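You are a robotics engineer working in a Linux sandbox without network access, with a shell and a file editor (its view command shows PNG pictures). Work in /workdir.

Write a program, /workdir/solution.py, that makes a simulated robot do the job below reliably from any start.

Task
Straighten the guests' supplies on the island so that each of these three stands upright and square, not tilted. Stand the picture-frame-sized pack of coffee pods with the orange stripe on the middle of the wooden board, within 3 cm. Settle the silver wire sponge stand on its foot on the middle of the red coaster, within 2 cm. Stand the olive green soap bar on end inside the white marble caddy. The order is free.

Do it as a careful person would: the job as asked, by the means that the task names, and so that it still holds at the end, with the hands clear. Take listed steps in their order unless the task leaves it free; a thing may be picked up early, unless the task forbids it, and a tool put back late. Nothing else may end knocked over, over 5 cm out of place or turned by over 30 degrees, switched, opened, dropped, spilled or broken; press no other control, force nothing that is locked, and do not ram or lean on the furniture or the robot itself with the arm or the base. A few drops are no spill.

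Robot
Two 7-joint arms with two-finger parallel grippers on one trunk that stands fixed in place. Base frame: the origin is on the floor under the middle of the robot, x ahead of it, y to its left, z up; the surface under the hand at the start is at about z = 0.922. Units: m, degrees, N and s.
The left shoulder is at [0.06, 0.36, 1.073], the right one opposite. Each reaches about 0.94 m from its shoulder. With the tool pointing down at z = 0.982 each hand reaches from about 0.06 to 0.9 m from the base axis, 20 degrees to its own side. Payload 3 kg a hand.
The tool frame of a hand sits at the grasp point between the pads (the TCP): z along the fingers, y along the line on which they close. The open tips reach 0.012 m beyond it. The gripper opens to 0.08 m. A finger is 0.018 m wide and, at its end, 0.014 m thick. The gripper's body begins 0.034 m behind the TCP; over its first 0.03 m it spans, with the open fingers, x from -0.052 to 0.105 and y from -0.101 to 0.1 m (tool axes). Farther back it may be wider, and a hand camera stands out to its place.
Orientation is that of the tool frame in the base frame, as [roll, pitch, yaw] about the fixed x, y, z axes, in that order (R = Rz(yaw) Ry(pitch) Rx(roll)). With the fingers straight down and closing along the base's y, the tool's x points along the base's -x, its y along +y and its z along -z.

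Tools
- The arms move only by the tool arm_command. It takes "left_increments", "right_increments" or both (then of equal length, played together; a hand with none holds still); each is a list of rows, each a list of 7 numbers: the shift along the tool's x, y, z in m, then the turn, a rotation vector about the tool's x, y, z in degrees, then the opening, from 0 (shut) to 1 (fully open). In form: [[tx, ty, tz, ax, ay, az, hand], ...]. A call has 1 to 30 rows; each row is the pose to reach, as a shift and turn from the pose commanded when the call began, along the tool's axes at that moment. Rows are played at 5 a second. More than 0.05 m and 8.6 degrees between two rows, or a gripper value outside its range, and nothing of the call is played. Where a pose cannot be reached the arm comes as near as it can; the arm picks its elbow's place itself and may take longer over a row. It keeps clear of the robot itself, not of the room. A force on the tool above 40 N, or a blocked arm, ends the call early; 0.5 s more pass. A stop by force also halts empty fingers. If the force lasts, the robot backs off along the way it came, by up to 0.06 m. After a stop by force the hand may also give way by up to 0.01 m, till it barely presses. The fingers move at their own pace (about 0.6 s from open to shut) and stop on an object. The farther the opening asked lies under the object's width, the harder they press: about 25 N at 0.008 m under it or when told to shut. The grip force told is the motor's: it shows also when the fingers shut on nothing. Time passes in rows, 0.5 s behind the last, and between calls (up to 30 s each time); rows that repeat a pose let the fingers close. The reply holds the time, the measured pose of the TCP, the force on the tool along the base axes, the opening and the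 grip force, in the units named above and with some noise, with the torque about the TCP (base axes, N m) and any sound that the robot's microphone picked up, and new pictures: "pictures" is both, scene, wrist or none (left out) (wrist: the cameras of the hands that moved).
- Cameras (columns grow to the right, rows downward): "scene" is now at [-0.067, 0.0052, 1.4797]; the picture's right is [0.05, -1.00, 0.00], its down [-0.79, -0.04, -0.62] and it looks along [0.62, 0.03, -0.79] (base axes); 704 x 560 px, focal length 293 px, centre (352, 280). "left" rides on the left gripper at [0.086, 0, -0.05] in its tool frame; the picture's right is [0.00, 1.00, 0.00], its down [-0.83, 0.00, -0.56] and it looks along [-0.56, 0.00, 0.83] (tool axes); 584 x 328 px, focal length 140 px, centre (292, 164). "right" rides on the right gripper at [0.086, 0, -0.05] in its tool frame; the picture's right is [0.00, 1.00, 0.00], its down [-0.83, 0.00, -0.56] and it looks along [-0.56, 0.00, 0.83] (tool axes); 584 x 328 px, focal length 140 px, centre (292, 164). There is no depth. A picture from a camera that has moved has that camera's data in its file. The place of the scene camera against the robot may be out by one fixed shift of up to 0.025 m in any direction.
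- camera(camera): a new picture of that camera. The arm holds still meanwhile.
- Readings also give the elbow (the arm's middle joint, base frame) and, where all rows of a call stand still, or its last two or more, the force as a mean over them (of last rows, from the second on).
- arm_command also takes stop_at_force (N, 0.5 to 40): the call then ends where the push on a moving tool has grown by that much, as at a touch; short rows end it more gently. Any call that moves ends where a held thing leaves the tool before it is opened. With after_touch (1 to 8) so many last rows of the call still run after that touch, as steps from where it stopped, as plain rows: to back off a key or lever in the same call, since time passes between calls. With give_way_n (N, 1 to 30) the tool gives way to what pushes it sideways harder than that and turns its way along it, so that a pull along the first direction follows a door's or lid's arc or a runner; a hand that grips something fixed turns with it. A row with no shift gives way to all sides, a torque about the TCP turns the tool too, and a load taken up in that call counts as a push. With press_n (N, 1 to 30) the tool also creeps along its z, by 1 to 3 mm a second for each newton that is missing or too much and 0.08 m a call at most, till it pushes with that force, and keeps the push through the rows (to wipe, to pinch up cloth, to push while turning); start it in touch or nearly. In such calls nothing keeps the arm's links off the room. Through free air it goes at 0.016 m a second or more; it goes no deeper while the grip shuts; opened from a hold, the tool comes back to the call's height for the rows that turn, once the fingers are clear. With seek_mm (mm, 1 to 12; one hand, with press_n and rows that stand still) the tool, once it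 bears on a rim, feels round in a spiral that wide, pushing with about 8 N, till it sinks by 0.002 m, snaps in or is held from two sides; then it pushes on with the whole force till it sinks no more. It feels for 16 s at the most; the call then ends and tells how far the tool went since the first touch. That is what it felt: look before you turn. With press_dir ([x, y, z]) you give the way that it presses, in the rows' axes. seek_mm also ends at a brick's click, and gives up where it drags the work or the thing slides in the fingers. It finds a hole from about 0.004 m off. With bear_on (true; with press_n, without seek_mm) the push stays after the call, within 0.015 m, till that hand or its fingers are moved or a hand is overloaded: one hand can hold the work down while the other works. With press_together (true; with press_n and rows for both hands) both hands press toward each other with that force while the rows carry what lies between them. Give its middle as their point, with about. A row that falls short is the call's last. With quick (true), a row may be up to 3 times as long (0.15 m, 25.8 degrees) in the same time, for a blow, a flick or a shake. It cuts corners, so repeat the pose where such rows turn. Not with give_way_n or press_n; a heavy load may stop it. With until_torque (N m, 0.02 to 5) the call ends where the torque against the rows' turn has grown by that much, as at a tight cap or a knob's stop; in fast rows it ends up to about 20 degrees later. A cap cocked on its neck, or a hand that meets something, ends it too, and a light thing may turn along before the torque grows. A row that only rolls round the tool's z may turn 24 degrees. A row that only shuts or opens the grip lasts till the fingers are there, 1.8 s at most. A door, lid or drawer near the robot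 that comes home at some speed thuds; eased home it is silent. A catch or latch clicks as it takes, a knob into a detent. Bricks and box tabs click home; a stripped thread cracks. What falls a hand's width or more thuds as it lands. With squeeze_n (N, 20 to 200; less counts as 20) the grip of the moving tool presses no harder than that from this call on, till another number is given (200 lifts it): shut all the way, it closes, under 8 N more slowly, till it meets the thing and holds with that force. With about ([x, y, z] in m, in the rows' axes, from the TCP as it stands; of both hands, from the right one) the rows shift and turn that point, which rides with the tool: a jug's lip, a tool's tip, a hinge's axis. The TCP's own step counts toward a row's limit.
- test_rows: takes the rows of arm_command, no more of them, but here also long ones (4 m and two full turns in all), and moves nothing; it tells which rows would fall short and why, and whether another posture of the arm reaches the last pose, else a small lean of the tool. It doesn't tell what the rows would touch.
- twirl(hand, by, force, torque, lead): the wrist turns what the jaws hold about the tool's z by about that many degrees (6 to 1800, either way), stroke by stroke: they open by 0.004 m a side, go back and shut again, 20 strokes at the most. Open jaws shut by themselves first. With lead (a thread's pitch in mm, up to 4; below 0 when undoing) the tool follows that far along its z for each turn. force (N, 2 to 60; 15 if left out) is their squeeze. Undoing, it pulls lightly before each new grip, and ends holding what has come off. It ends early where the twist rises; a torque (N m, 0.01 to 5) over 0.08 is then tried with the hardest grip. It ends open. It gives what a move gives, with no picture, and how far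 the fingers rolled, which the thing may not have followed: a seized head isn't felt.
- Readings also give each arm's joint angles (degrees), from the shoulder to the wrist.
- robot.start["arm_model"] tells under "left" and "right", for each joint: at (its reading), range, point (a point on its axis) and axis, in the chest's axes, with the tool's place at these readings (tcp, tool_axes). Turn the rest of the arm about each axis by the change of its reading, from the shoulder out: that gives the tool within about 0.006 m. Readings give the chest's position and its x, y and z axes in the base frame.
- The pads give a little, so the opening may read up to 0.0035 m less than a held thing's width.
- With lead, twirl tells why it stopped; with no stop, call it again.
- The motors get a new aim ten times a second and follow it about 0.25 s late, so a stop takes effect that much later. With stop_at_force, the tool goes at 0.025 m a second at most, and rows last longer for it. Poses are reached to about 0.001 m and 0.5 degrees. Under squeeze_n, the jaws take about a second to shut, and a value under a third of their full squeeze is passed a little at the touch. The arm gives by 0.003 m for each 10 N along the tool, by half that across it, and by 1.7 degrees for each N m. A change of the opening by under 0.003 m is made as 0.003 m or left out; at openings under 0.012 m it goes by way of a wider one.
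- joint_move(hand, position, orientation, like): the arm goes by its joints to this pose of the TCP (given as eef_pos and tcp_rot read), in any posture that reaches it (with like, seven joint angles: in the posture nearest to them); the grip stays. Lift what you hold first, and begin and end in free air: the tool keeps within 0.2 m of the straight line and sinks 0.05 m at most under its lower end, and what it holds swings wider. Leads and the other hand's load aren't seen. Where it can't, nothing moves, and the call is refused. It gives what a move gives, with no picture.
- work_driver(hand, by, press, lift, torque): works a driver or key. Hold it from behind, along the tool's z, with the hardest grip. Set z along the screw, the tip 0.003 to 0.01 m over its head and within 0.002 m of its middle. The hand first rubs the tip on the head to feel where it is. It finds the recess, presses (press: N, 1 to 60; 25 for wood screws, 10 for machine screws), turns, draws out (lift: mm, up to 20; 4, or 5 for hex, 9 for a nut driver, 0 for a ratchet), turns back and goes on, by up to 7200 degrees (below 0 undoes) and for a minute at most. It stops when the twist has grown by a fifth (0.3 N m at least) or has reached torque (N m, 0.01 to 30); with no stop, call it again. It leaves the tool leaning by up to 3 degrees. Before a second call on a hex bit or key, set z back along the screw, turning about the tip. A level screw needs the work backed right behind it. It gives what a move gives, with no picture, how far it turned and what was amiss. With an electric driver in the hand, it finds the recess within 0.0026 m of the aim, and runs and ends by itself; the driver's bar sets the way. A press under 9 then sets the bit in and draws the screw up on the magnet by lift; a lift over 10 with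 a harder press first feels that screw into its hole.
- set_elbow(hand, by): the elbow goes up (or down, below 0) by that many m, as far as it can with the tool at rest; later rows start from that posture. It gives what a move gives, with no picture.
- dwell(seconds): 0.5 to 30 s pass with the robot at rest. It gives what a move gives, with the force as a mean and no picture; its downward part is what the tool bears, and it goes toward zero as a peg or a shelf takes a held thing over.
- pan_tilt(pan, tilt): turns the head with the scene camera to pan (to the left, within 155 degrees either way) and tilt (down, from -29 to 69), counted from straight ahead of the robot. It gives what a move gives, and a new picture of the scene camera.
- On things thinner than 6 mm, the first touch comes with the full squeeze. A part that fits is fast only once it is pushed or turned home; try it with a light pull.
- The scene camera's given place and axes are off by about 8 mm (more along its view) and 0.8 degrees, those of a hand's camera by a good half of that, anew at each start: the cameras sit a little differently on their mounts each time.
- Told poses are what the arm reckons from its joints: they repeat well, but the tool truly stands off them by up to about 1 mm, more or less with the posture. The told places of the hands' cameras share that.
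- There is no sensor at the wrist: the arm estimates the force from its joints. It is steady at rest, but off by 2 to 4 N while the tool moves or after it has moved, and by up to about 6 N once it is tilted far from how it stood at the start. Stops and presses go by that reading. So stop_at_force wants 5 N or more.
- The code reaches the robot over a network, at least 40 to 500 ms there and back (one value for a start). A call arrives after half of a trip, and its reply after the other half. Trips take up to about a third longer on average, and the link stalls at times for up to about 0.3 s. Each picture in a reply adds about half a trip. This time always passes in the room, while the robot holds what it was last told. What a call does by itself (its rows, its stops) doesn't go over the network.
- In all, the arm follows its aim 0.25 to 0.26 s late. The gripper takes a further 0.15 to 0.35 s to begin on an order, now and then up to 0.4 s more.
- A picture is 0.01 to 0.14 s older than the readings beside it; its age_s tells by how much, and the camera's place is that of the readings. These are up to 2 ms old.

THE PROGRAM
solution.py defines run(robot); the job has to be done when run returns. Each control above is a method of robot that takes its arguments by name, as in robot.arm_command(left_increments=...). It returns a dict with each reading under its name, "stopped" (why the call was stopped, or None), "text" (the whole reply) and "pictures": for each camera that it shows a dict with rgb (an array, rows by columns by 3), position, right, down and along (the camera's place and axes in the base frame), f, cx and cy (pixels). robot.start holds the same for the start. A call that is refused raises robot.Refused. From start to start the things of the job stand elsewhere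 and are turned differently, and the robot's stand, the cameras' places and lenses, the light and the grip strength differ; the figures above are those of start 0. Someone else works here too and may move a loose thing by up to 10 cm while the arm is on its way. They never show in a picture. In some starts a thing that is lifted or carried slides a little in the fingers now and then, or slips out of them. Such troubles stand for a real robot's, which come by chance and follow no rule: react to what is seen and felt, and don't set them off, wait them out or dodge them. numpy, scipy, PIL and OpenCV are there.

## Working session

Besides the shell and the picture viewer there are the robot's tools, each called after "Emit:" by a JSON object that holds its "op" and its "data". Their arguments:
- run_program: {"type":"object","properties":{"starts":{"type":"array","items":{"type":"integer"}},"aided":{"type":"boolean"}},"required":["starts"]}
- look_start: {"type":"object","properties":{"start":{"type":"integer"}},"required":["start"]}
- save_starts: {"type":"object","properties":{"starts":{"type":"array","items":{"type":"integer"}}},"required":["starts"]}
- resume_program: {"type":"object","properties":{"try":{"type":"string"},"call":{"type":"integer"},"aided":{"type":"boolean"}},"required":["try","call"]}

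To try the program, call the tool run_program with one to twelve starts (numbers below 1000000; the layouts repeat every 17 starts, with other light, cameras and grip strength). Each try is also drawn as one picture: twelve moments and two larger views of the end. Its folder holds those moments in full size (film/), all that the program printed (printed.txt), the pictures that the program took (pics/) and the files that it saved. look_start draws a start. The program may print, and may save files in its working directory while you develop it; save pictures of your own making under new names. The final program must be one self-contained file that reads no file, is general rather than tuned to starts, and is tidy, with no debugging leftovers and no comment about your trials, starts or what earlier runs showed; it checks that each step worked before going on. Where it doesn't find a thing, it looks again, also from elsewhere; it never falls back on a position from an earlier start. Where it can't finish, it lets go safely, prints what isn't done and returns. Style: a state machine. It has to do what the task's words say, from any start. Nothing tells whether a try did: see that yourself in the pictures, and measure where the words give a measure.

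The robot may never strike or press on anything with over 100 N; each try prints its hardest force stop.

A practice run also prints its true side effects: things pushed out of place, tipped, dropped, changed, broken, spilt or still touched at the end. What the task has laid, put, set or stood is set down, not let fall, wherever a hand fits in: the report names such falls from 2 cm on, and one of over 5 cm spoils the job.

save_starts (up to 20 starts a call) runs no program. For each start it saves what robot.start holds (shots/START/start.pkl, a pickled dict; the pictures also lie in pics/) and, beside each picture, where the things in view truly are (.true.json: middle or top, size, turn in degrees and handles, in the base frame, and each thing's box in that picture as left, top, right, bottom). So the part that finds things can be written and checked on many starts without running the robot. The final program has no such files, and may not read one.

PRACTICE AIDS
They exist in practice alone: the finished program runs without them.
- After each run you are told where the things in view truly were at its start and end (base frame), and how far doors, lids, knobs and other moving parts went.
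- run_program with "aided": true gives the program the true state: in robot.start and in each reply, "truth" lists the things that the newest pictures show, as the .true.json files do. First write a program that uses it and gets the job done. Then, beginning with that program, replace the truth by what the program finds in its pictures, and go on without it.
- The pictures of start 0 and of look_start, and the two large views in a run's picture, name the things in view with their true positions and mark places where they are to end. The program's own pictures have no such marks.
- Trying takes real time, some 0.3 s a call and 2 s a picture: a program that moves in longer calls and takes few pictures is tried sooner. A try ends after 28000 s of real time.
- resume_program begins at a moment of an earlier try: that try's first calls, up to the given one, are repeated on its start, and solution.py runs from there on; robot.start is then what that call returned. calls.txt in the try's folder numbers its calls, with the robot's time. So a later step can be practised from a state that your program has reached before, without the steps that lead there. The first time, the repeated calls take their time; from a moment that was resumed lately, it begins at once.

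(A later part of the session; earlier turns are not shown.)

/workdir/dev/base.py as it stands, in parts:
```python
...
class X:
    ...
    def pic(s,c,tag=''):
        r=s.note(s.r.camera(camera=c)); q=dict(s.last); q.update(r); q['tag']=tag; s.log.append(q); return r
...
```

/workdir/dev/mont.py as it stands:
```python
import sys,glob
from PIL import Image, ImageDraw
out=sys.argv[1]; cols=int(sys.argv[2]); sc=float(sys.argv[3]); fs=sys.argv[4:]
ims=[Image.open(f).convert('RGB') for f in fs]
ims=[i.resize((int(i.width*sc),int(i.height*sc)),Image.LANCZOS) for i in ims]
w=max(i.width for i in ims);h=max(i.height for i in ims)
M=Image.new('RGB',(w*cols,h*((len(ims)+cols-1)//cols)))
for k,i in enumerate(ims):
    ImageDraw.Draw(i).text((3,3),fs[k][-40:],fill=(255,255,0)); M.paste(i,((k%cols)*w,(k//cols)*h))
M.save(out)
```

View /workdir/dev/a.png

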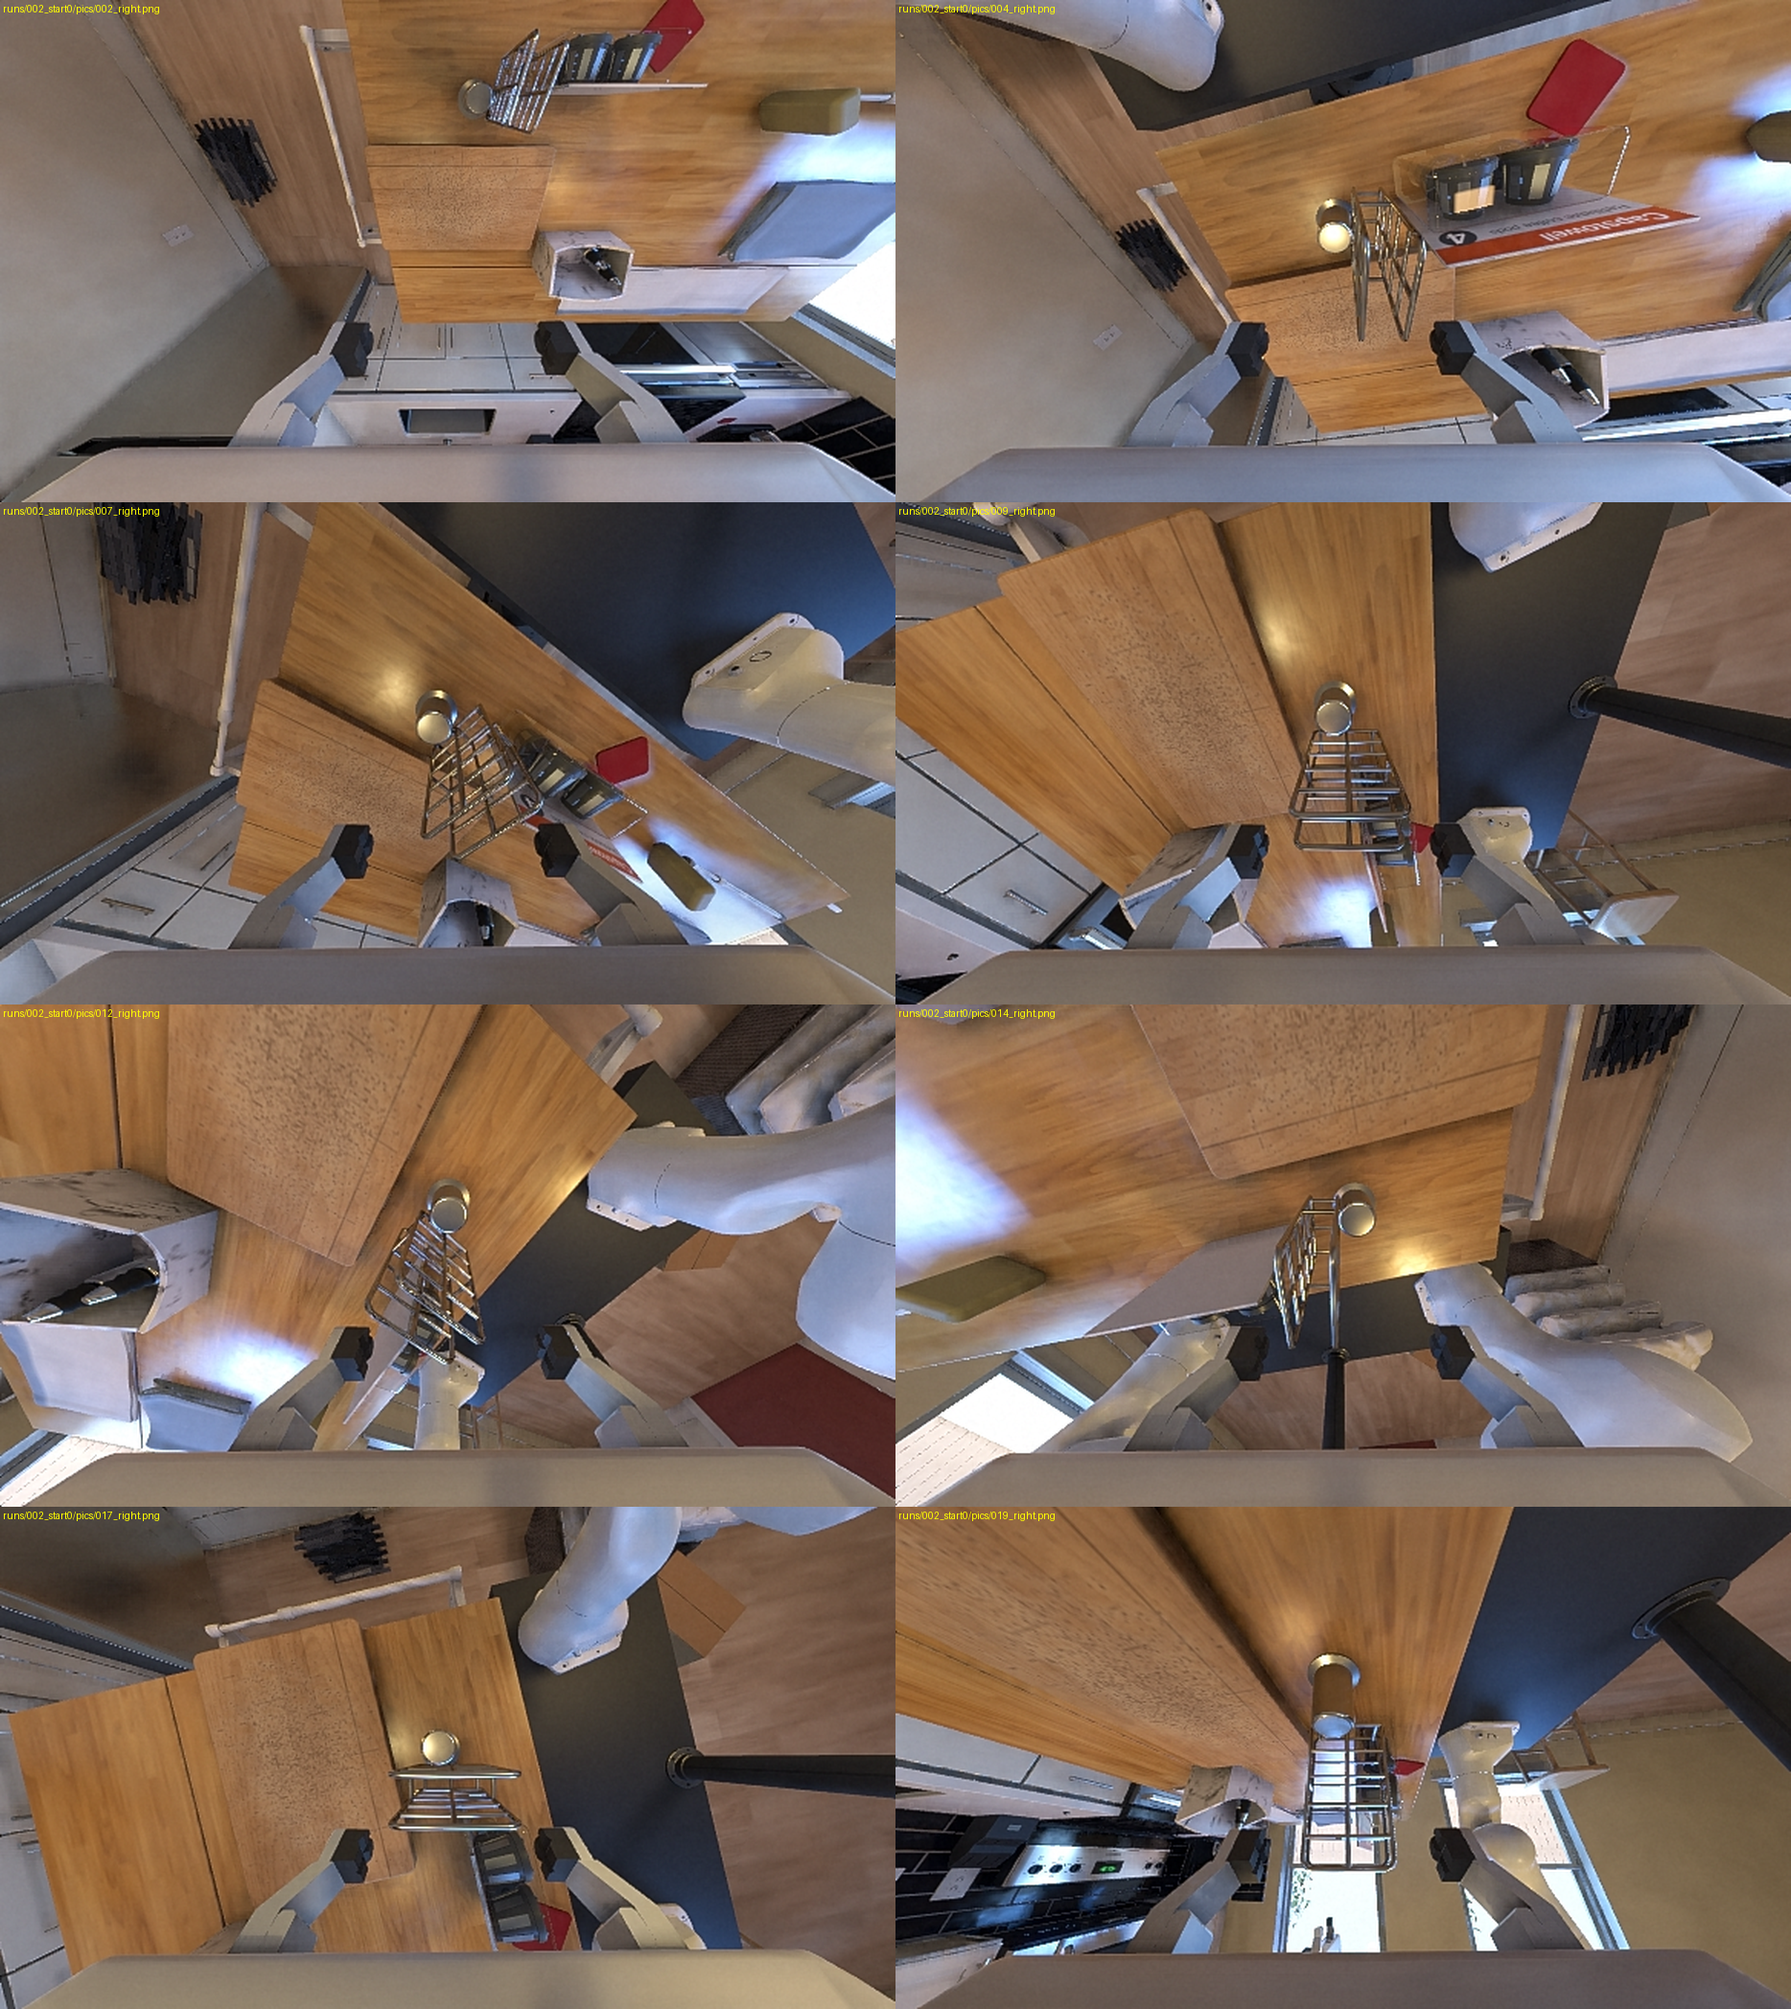

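```bash
cd /workdir; P=runs/002_start0/pics; python3 dev/mont.py dev/a.png 3 1.1 $P/027_right.png $P/030_right.png $P/032_right.png $P/039_left.png $P/042_left.png $P/044_left.png $P/047_left.png $P/051_left.png $P/053_left.png;  python3 dev/mont.py dev/b.png 2 1.2 $P/037_scene.png $P/055_scene.png
```

```text
(no output)
```

View /workdir/dev/a.png

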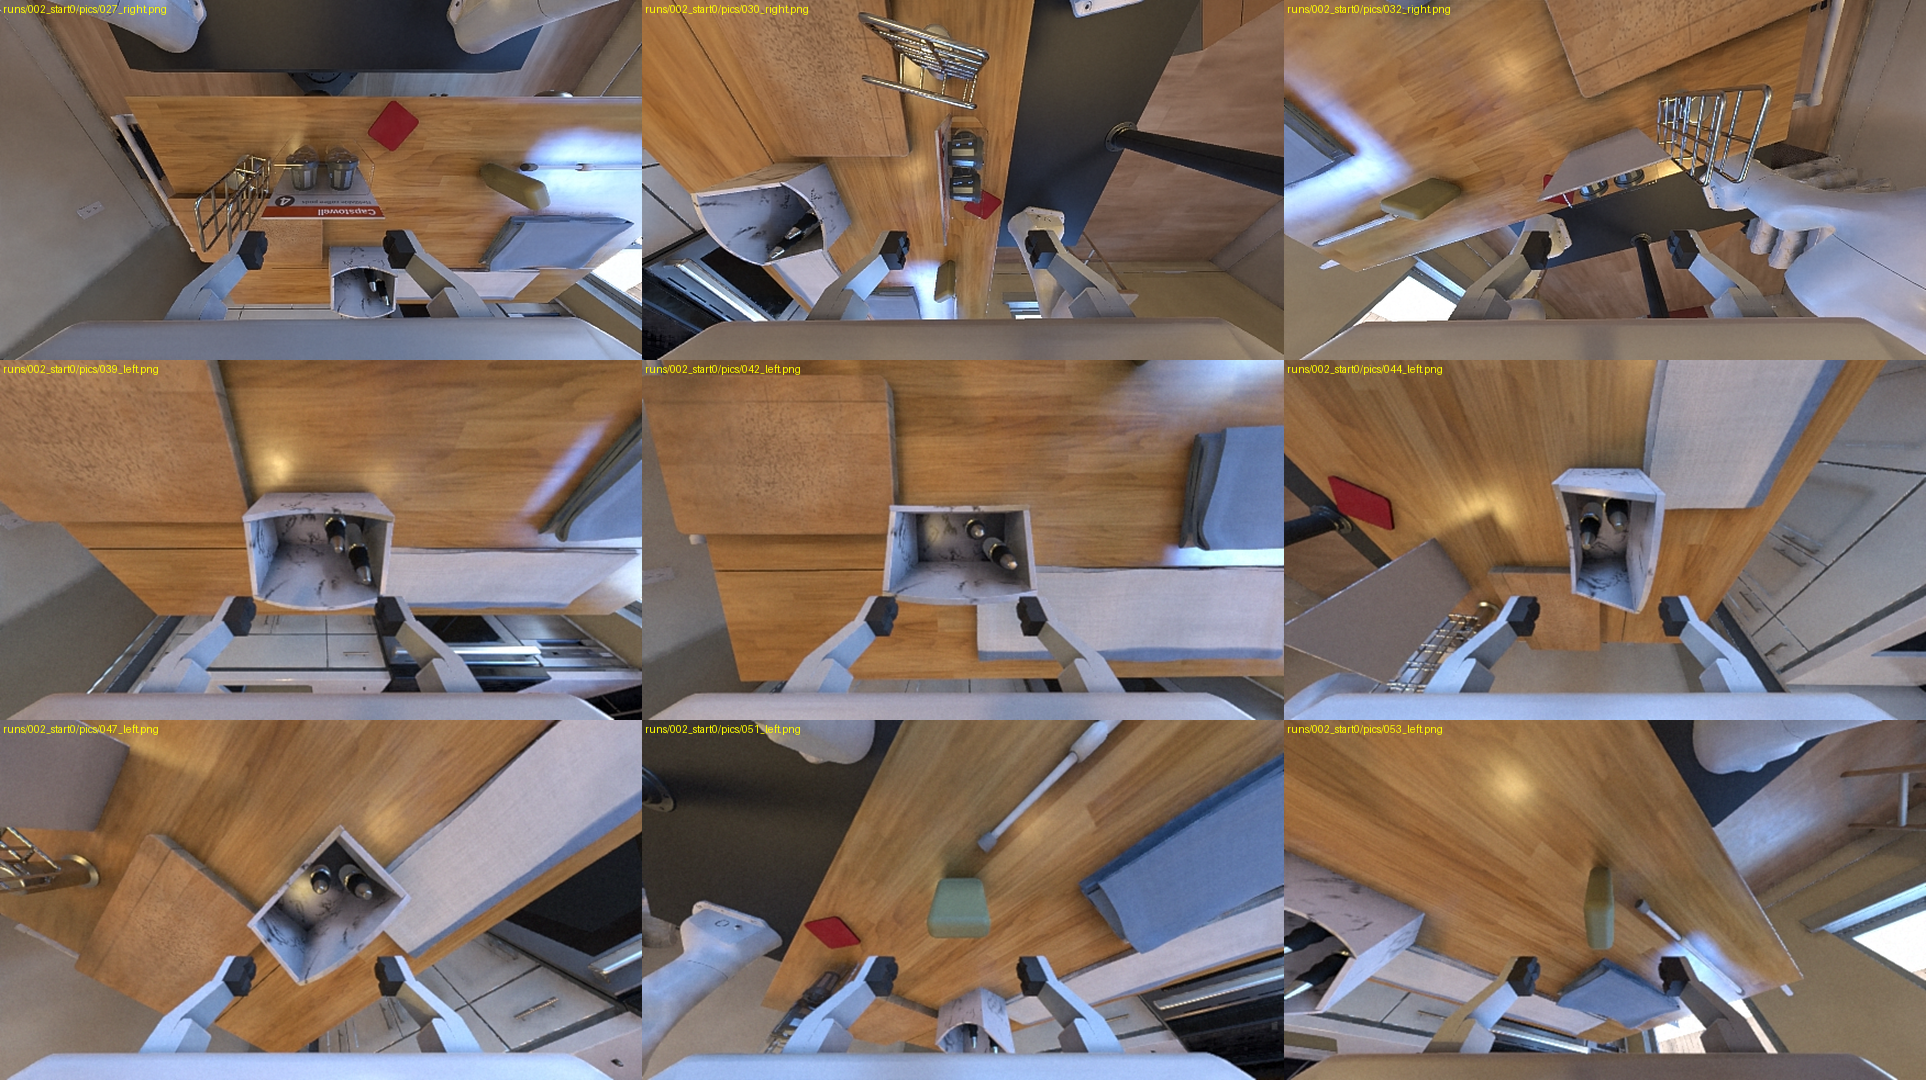

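View /workdir/dev/b.png

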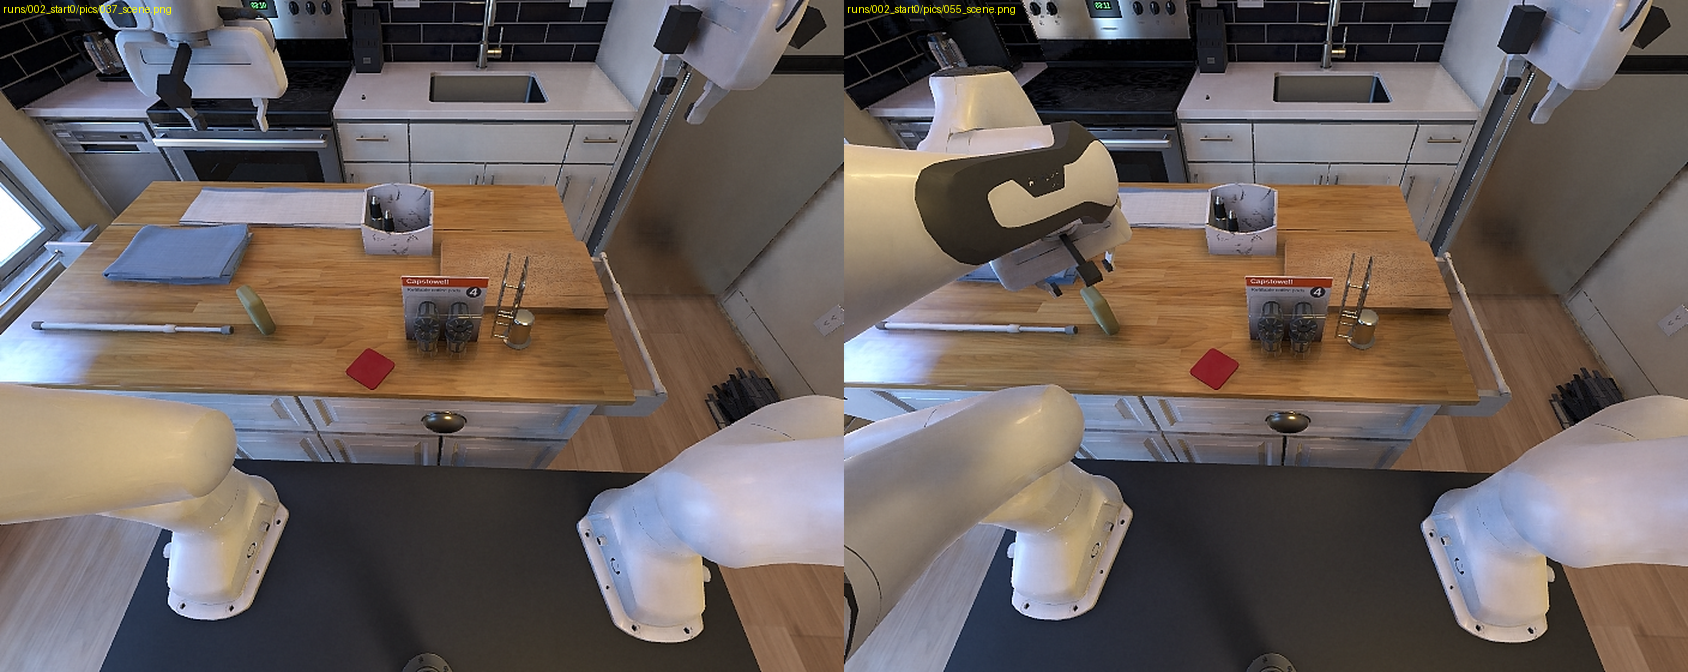

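```bash
cd /workdir; mkdir -p src; cat > src/a_head.py <<'E'
import itertools
from dataclasses import dataclass, field

import cv2
import numpy as np
from scipy import ndimage, optimize
from scipy.spatial.transform import Rotation

TABLE_Z = 0.922
HANDS = ("left", "right")
UP = np.array([0.0, 0.0, 1.0])
FINGERS_DOWN = np.diag([-1.0, 1.0, -1.0])


# --------------------------------------------------------------------------- geometry

def turn(axis, degrees):
    return Rotation.from_euler(axis, degrees, degrees=True).as_matrix()


def from_rotvec(vector):
    return cv2.Rodrigues(np.asarray(vector, float))[0]


def wrap(degrees, period=360.0):
    return (degrees + period / 2) % period - period / 2


def unit(vectors):
    return vectors / (np.linalg.norm(vectors, axis=-1, keepdims=True) + 1e-12)


class Pose:
    """A rigid frame with origin p and axes R (as columns)."""

    def __init__(self, p=(0, 0, 0), R=np.eye(3)):
        self.p, self.R = np.array(p, float), np.array(R, float)

    def __matmul__(self, other):
        return Pose(self(other.p), self.R @ other.R)

    def __call__(self, points):
        return np.asarray(points) @ self.R.T + self.p

    def inverse(self):
        return Pose(-self.R.T @ self.p, self.R.T)

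    def shifted(self, by):
        return Pose(self.p + by, self.R)

    def at_height(self, z):
        return Pose([*self.p[:2], z], self.R)

    @property
    def yaw(self):
        return np.degrees(np.arctan2(self.R[1, 0] - self.R[0, 1], self.R[0, 0] + self.R[1, 1]))

    @property
    def tilt(self):
        return np.degrees(np.arccos(np.clip(self.R[2, 2], -1, 1)))


def upright(x, y, yaw, z=TABLE_Z):
    return Pose([x, y, z], turn("z", yaw))


def small_pose(six):
    return Pose(six[:3], from_rotvec(six[3:]))
E
cat > dev/cal0.py <<'E'
exec(open('/workdir/src/a_head.py').read())
import pickle
class View:
    def __init__(s,name,pic,mounts):
        s.name=name; s.rgb=np.ascontiguousarray(pic['rgb']); s.f=pic['f']; s.c=np.array([pic['cx'],pic['cy']])-0.5
        u,_,vt=np.linalg.svd(np.column_stack([pic['right'],pic['down'],pic['along']]))
        s.told=Pose(pic['position'],u@vt); s.mounts=mounts
    @property
    def pose(s): return s.told@s.mounts[s.name]
    def project(s,P):
        q=s.pose.inverse()(P); return q[...,:2]/np.maximum(q[...,2:],1e-3)*s.f+s.c
    def ground(s,px,z=TABLE_Z):
        T=s.pose; d=np.concatenate([(px-s.c)/s.f,np.ones(px.shape[:-1]+(1,))],-1)@T.R.T
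        return T.p+d*((z-T.p[2])/d[...,2:])
def load(run):
    L=pickle.load(open(run+'/log.pkl','rb')); M={k:Pose() for k in('left','right','scene')}
    V=[]
    for r in L:
        for c,p in r['pictures'].items():
            v=View(c,p,M); v.r=r; V.append(v)
    return V,M
CELL=0.002
G=np.stack([*np.meshgrid(np.arange(0.1,0.95,CELL),np.arange(-.45,.65,CELL),indexing='ij')],-1); G=np.concatenate([G,np.full(G.shape[:2]+(1,),TABLE_Z)],-1)
def ortho(v):
    px=v.project(G).astype(np.float32); im=cv2.remap(v.rgb,px[...,0],px[...,1],cv2.INTER_CUBIC)
    h,w=v.rgb.shape[:2]
    ok=(px[...,0]>2)&(px[...,0]<w-3)&(px[...,1]>2)&(px[...,1]<(h-3 if v.name=='scene' else 205))
    hsv=cv2.cvtColor(cv2.GaussianBlur(im,(0,0),1),cv2.COLOR_RGB2HSV)
    wood=(hsv[...,0]>7)&(hsv[...,0]<26)&(hsv[...,1]>80)&ok
    g=np.log(im.astype(np.float32).mean(-1)+10); g=cv2.GaussianBlur(g,(0,0),1.2)-cv2.GaussianBlur(g,(0,0),4)
    return im,g,cv2.erode(wood.astype(np.uint8),np.ones((7,7),np.uint8))
def matches(V,S,H=14):
    O=[ortho(v) for v in V]; out=[]
    for i,j in itertools.combinations(range(len(V)),2):
        if np.linalg.norm(V[i].pose.p-V[j].pose.p)<0.02: continue
        both=cv2.erode(O[i][2]&O[j][2],np.ones((2*H+1,2*H+1),np.uint8)); a=[];b=[];W=[]
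        for r in range(H+S,G.shape[0]-H-S,H):
            for c in range(H+S,G.shape[1]-H-S,H):
                if not both[r,c]: continue
                m=cv2.matchTemplate(O[j][1][r-H-S:r+H+S+1,c-H-S:c+H+S+1],O[i][1][r-H:r+H+1,c-H:c+H+1],cv2.TM_CCOEFF_NORMED)
                y,x=np.unravel_index(m.argmax(),m.shape)
                if m[y,x]<0.6 or not(0<y<2*S and 0<x<2*S): continue
                n=m[y-1:y+2,x-1:x+2].astype(float); g=np.array([n[2,1]-n[0,1],n[1,2]-n[1,0]])/2; xy=(n[2,2]+n[0,0]-n[0,2]-n[2,0])/4
                Hs=-np.array([[n[2,1]+n[0,1]-2*n[1,1],xy],[xy,n[1,2]+n[1,0]-2*n[1,1]]])
                if np.linalg.eigvalsh(Hs)[0]<1e-3: continue
                d=np.clip(np.linalg.solve(Hs,g),-1,1)+[y-S,x-S]
                a.append(G[r,c]);b.append(G[r,c]+[*(d*CELL),0]);W.append(np.linalg.cholesky(Hs/(1.05-m[y,x])).T)
        if a: out.append((V[i],V[j],V[i].project(np.array(a)),V[j].project(np.array(b)),np.array(W)))
    return out
def calibrate(V,M):
    x=np.zeros(18); sig=np.r_[[.004]*3,[.008]*3,[.004]*3,[.008]*3,[.015]*3,[.014]*3]
    for S in (22,6,4):
        ms=matches(V,S)
        def res(x):
            for k,n in enumerate(('left','right','scene')): M[n]=small_pose(x[6*k:6*k+6])
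            return np.concatenate([np.einsum('nij,nj->ni',W,(u.ground(a)-v.ground(b))[:,:2]).ravel()/CELL for u,v,a,b,W in ms]+[0.5*x/sig])
        for fs in (S/4,0.5):
            r=optimize.least_squares(res,x,loss='cauchy',f_scale=fs,x_scale=sig); x=r.x
        res(x); print(len(r.fun)//2,np.median(abs(r.fun)).round(3),(x.reshape(3,6)*[1e3,1e3,1e3,57.3,57.3,57.3]).round(2).tolist())
if __name__=='__main__':
    import time
    V,M=load('runs/002_start0'); t=time.time(); calibrate(V,M); print(time.time()-t)
    pickle.dump({k:(m.p,m.R) for k,m in M.items()},open('dev/m002.pkl','wb'))
    for sub in (V[::2],[V[0]]+V[1::2]):
        for k in M: M[k]=Pose()
        calibrate(sub,M)
E
python3 dev/cal0.py
```

```text
12788 0.362 [[3.33, -5.55, -1.57, 0.01, 0.03, 0.32], [-1.27, -2.06, -4.21, 0.12, 0.16, 0.24], [-0.53, 14.7, 9.68, 0.12, 0.14, 1.13]]
10436 0.213 [[3.68, -5.74, -1.69, -0.02, -0.05, 0.31], [-1.32, -2.07, -4.22, 0.12, 0.17, 0.23], [-0.84, 14.52, 9.29, 0.1, 0.17, 1.13]]
9650 0.182 [[3.88, -5.6, -1.65, -0.0, -0.07, 0.3], [-1.24, -2.12, -4.28, 0.11, 0.15, 0.24], [-1.19, 14.39, 8.99, 0.1, 0.2, 1.13]]
18.469305753707886
3233 0.258 [[3.26, -7.03, -1.24, 0.0, -0.03, 0.24], [-1.95, -1.86, -3.19, 0.21, 0.28, 0.13], [1.23, 14.05, 10.99, 0.04, 0.05, 1.05]]
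2667 0.173 [[3.26, -7.2, -1.12, 0.0, -0.06, 0.23], [-1.93, -1.82, -3.11, 0.21, 0.28, 0.12], [0.73, 13.88, 10.93, 0.03, 0.09, 1.05]]
2463 0.156 [[3.48, -7.21, -1.0, 0.01, -0.09, 0.2], [-1.9, -1.8, -3.04, 0.22, 0.28, 0.13], [0.43, 13.61, 10.83, 0.01, 0.12, 1.05]]
3375 0.438 [[3.45, -3.34, -1.42, 0.52, -0.08, 0.27], [-1.41, -1.88, -4.58, 0.13, 0.2, 0.26], [-0.32, 14.65, 8.69, 0.1, 0.07, 1.12]]
3009 0.235 [[4.05, -3.7, -1.85, 0.46, -0.16, 0.3], [-1.4, -1.99, -4.65, 0.11, 0.2, 0.26], [-0.83, 14.37, 7.95, 0.08, 0.12, 1.11]]
2707 0.186 [[4.18, -3.67, -1.79, 0.46, -0.17, 0.3], [-1.27, -2.18, -4.7, 0.09, 0.18, 0.27], [-1.33, 14.22, 7.72, 0.07, 0.16, 1.12]]
```

```bash
cd /workdir; cat > dev/cal1.py <<'E'
import sys; sys.path.insert(0,'dev')
from cal0 import *
V,M=load('runs/002_start0')
for k,(p,R) in pickle.load(open('dev/m002.pkl','rb')).items(): M[k]=Pose(p,R)
ms=matches(V,4)
N=('left','right','scene')
x0=np.concatenate([np.r_[M[n].p,Rotation.from_matrix(M[n].R).as_rotvec(),0,0,0,0] for n in N]+[[0]])
for use in ([1,0,0,0],[0,1,0,0],[1,1,0,0],[1,1,1,1]):
  for dz in (0,1):
    def res(x):
        K={}
        for k,n in enumerate(N): M[n]=small_pose(x[10*k:10*k+6]); K[n]=x[10*k+6:10*k+10]*use
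        def g(v,a):
            k=K[v.name]; q=(a-v.c)/v.f+k[2:]; q=q*(1+k[0]+k[1]*(q**2).sum(-1,keepdims=True)); return v.ground(q*v.f+v.c,TABLE_Z+dz*x[-1])
        return np.concatenate([np.einsum('nij,nj->ni',W,(g(u,a)-g(v,b))[:,:2]).ravel()/CELL for u,v,a,b,W in ms]+[x*10])
    r=optimize.least_squares(res,x0,loss='cauchy',f_scale=.5)
    print(use,np.median(abs(r.fun)),r.cost,r.x[-1]); print((r.x[:-1].reshape(3,10)*[1e3,1e3,1e3,57.3,57.3,57.3,100,100,140,140]).round(2))
E
python3 dev/cal1.py
```

```text
[1, 0, 0, 0] 0.1794473636508416 1220.0999986518955 0.0
[[ 4.25 -5.44 -2.81  0.04 -0.14  0.29 -0.56  0.   -0.    0.  ]
 [-1.34 -2.18 -5.4   0.09  0.17  0.24 -0.36  0.   -0.   -0.  ]
 [-1.72 15.33  3.55  0.17  0.24  1.13 -0.77  0.    0.    0.  ]]
[1, 0, 0, 0] 0.17628085451979655 1206.8454917615343 -0.0008404694116867563
[[ 4.35 -5.66 -1.84  0.05 -0.16  0.32 -0.52 -0.    0.    0.  ]
 [-1.38 -2.51 -4.69  0.1   0.17  0.24 -0.35 -0.    0.    0.  ]
 [-1.9  15.81  4.03  0.17  0.25  1.14 -0.78  0.    0.    0.  ]]
[0, 1, 0, 0] 0.18057996050022113 1234.6671295210192 0.0
[[ 3.610e+00 -5.540e+00 -1.300e+00  1.000e-02 -3.000e-02  3.100e-01
  -0.000e+00  1.500e-01 -0.000e+00  0.000e+00]
 [-1.250e+00 -2.150e+00 -4.230e+00  1.000e-01  1.500e-01  2.400e-01
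  -0.000e+00  1.000e-02  0.000e+00 -0.000e+00]
 [-1.370e+00  1.438e+01  8.840e+00  9.000e-02  2.100e-01  1.130e+00
   0.000e+00 -1.000e-01  0.000e+00  0.000e+00]]
[0, 1, 0, 0] 0.1775072907904437 1220.201223329278 -0.0008794024220880445
[[ 3.720e+00 -5.760e+00 -3.100e-01  2.000e-02 -6.000e-02  3.500e-01
   0.000e+00  2.000e-01 -0.000e+00 -0.000e+00]
 [-1.270e+00 -2.470e+00 -3.560e+00  1.200e-01  1.500e-01  2.500e-01
  -0.000e+00  1.000e-02 -0.000e+00 -0.000e+00]
 [-1.520e+00  1.487e+01  9.430e+00  9.000e-02  2.200e-01  1.150e+00
  -0.000e+00 -7.000e-02  0.000e+00  0.000e+00]]
[1, 1, 0, 0] 0.17836189724886894 1215.3609936260839 0.0
[[ 4.05 -5.33 -2.54  0.05 -0.11  0.3  -0.56  0.12  0.   -0.  ]
 [-1.31 -2.06 -5.84  0.11  0.16  0.24 -0.43 -0.05  0.   -0.  ]
 [-1.97 15.4   2.05  0.18  0.25  1.13 -0.97  0.02  0.    0.  ]]
[1, 1, 0, 0] 0.17503654225755 1200.7937677219388 -0.0008681763113405263
[[ 4.15 -5.57 -1.51  0.05 -0.13  0.33 -0.53  0.16  0.    0.  ]
 [-1.34 -2.39 -5.16  0.12  0.16  0.25 -0.42 -0.05  0.   -0.  ]
 [-2.17 15.99  2.12  0.19  0.27  1.15 -1.05  0.08  0.    0.  ]]
[1, 1, 1, 1] 0.1757391576576647 1205.7974587001029 0.0
[[ 4.7  -5.2  -2.56  0.1  -0.09  0.3  -0.6   0.13 -0.45  0.09]
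 [-1.81 -2.09 -5.73  0.12  0.14  0.24 -0.37 -0.06  0.3   0.07]
 [-1.32 15.53  5.87 -0.04  0.28  1.14 -0.43  0.02 -0.2  -0.59]]
[1, 1, 1, 1] 0.17291092376770525 1193.164043409462 -0.0008169537728271966
[[ 4.670e+00 -5.400e+00 -1.640e+00  6.000e-02 -1.100e-01  3.300e-01
  -5.600e-01  1.600e-01 -3.700e-01 -1.000e-02]
 [-1.720e+00 -2.410e+00 -5.050e+00  1.400e-01  1.400e-01  2.500e-01
  -3.500e-01 -7.000e-02  2.500e-01  1.000e-01]
 [-1.210e+00  1.597e+01  1.307e+01 -4.800e-01  3.100e-01  1.160e+00
   5.400e-01  9.000e-02 -3.000e-01 -1.650e+00]]
```

```bash
cd /workdir; cat > dev/rect.py <<'E'
import sys; sys.path.insert(0,'dev')
from cal0 import *
V,M=load('runs/002_start0')
for k,(p,R) in pickle.load(open('dev/m002.pkl','rb')).items(): M[k]=Pose(p,R)
def rect(v,T,axis,val,ur,vr,s=4):
    u,w=np.meshgrid(np.arange(ur[0],ur[1],1/s),np.arange(vr[1],vr[0],-1/s))
    c=[u,w]; c.insert(axis,np.full(u.shape,val)); P=T(np.stack(c,-1)/1000)
    px=v.project(P).astype(np.float32); im=cv2.remap(v.rgb,px[...,0],px[...,1],cv2.INTER_CUBIC)
    for a in range(ur[0],ur[1],10):
        for b in range(vr[0],vr[1],10): cv2.circle(im,(int((a-ur[0])*s),int((vr[1]-b)*s)),1,(0,255,255),-1)
        if a%20==0: cv2.putText(im,str(a),(int((a-ur[0])*s)-8,12),0,.4,(255,255,255))
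    for b in range(vr[0],vr[1],10): cv2.putText(im,str(b),(0,int((vr[1]-b)*s)+4),0,.4,(255,255,255))
    return im
def sv(f,ims):
    h=max(i.shape[0] for i in ims); cv2.imwrite(f,np.hstack([np.pad(i,((0,h-i.shape[0]),(0,4),(0,0))) for i in ims])[...,::-1])
if __name__=='__main__':
    for i,v in enumerate(V): print(i,v.name,v.r.get('tag'),end='; ')
    T=upright(.342,-.143,-13)
    sv('dev/a.png',[rect(V[10],T,1,5,(-50,50),(-10,200)),rect(V[10],T,1,36,(-50,50),(-10,200)),rect(V[4],T,0,-37,(-50,50),(-10,200)),rect(V[8],T,0,37,(-50,50),(-10,200)),np.vstack([rect(V[9],T,2,183,(-50,50),(-50,50)),rect(V[9],T,2,0,(-50,50),(-50,50))])])
E
python3 dev/rect.py
```

```text
0 scene None; 1 right None; 2 left None; 3 right ; 4 right stand; 5 right stand; 6 right stand; 7 right stand; 8 right stand; 9 right stand; 10 right stand; 11 scene ; 12 right stand; 13 right stand; 14 right pack; 15 right pack; 16 right pack; 17 right board; 18 scene ; 19 left caddy; 20 left caddy; 21 left caddy; 22 left caddy; 23 left soap; 24 left soap; 25 scene ; 
```

View /workdir/dev/a.png

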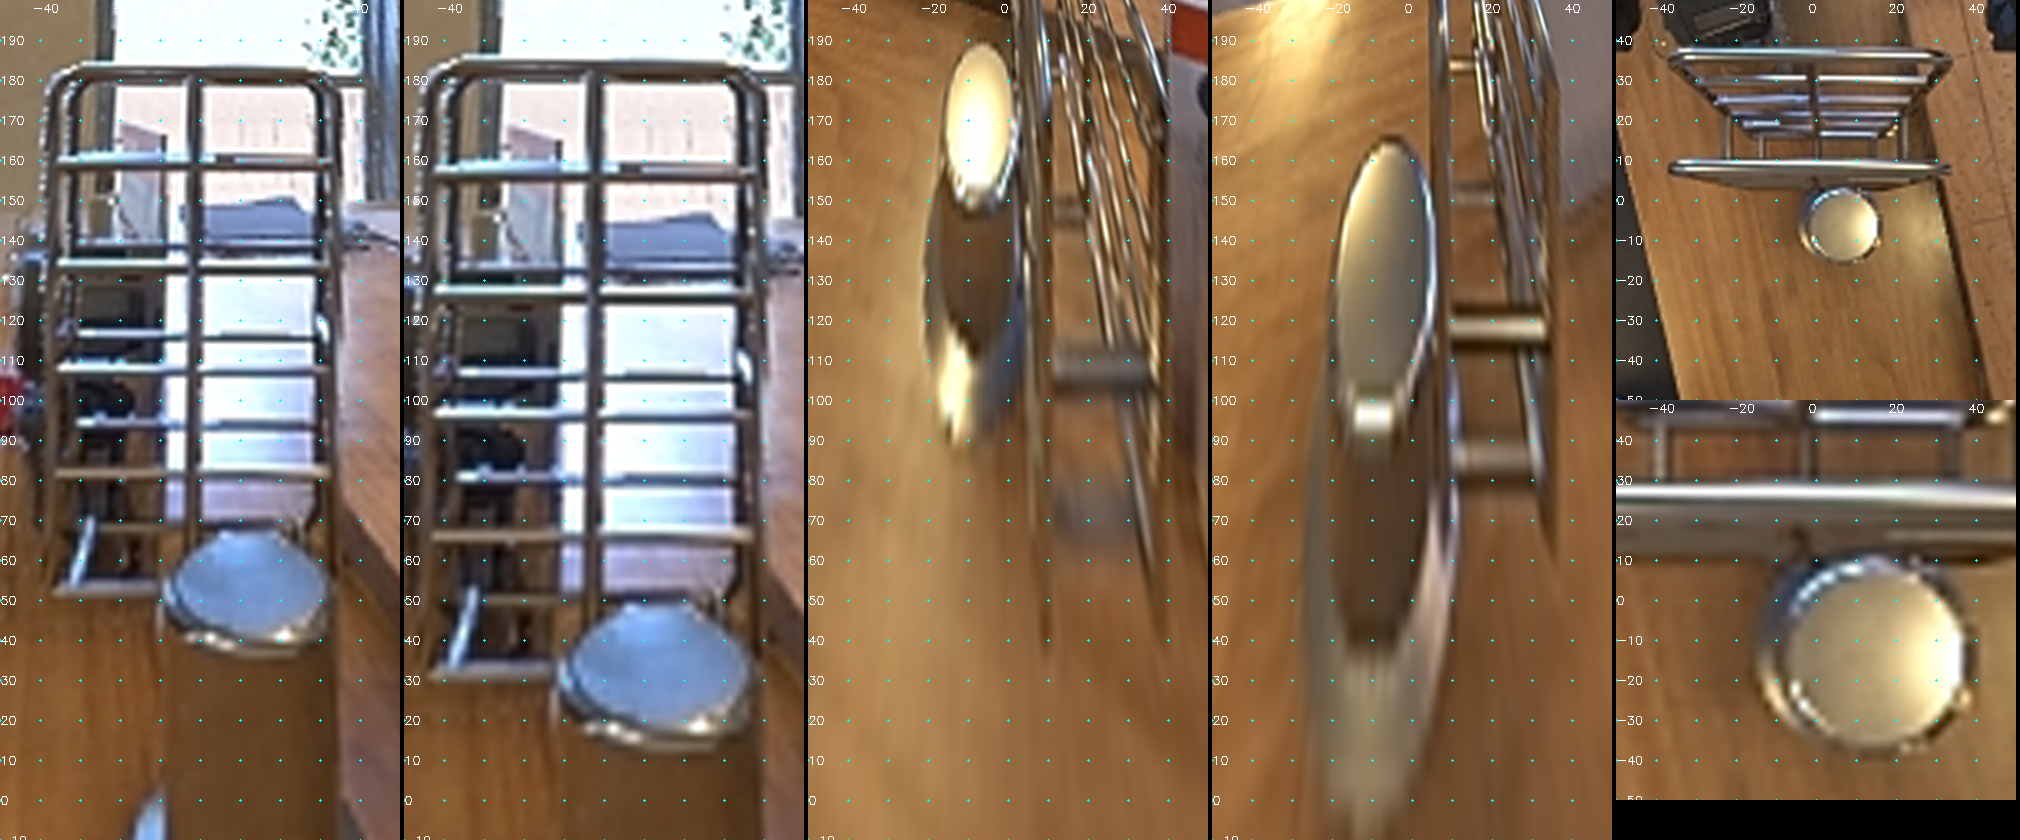

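```bash
cd /workdir; cat > dev/rect2.py <<'E'
from rect import *
T=upright(.319,-.012,-90); C=upright(.647,.091,-90); S=upright(.369,.342,-136); K=upright(.274,.117,-32); B=upright(.527,-.179,-90)
sv('dev/a.png',[rect(V[14],T,1,24,(-80,80),(-10,180),3),rect(V[18],T,1,-26,(-80,80),(-10,180),3),np.vstack([rect(V[15],T,2,164,(-80,80),(-40,50),3),rect(V[15],T,2,118,(-80,80),(-40,50),3)]),np.vstack([rect(V[23],S,1,-14,(-50,50),(-10,110),3),rect(V[14],K,2,5,(-50,50),(-50,50),3)])])
sv('dev/b.png',[np.vstack([rect(V[18],C,1,-48,(-100,100),(-10,100),3),rect(V[19],C,1,-48,(-100,100),(-10,100),3)]),np.vstack([rect(V[19],C,1,42,(-100,100),(40,140),3),rect(V[20],C,2,85,(-100,100),(-60,70),3)]),np.vstack([rect(V[17],B,2,22,(-180,180),(-120,120),2),np.hstack([rect(V[24],S,2,92,(-60,60),(-30,30),3),rect(V[20],C,2,7,(-100,20),(-50,10),3)])])])
E
python3 dev/rect2.py
```

```text
(no output)
```

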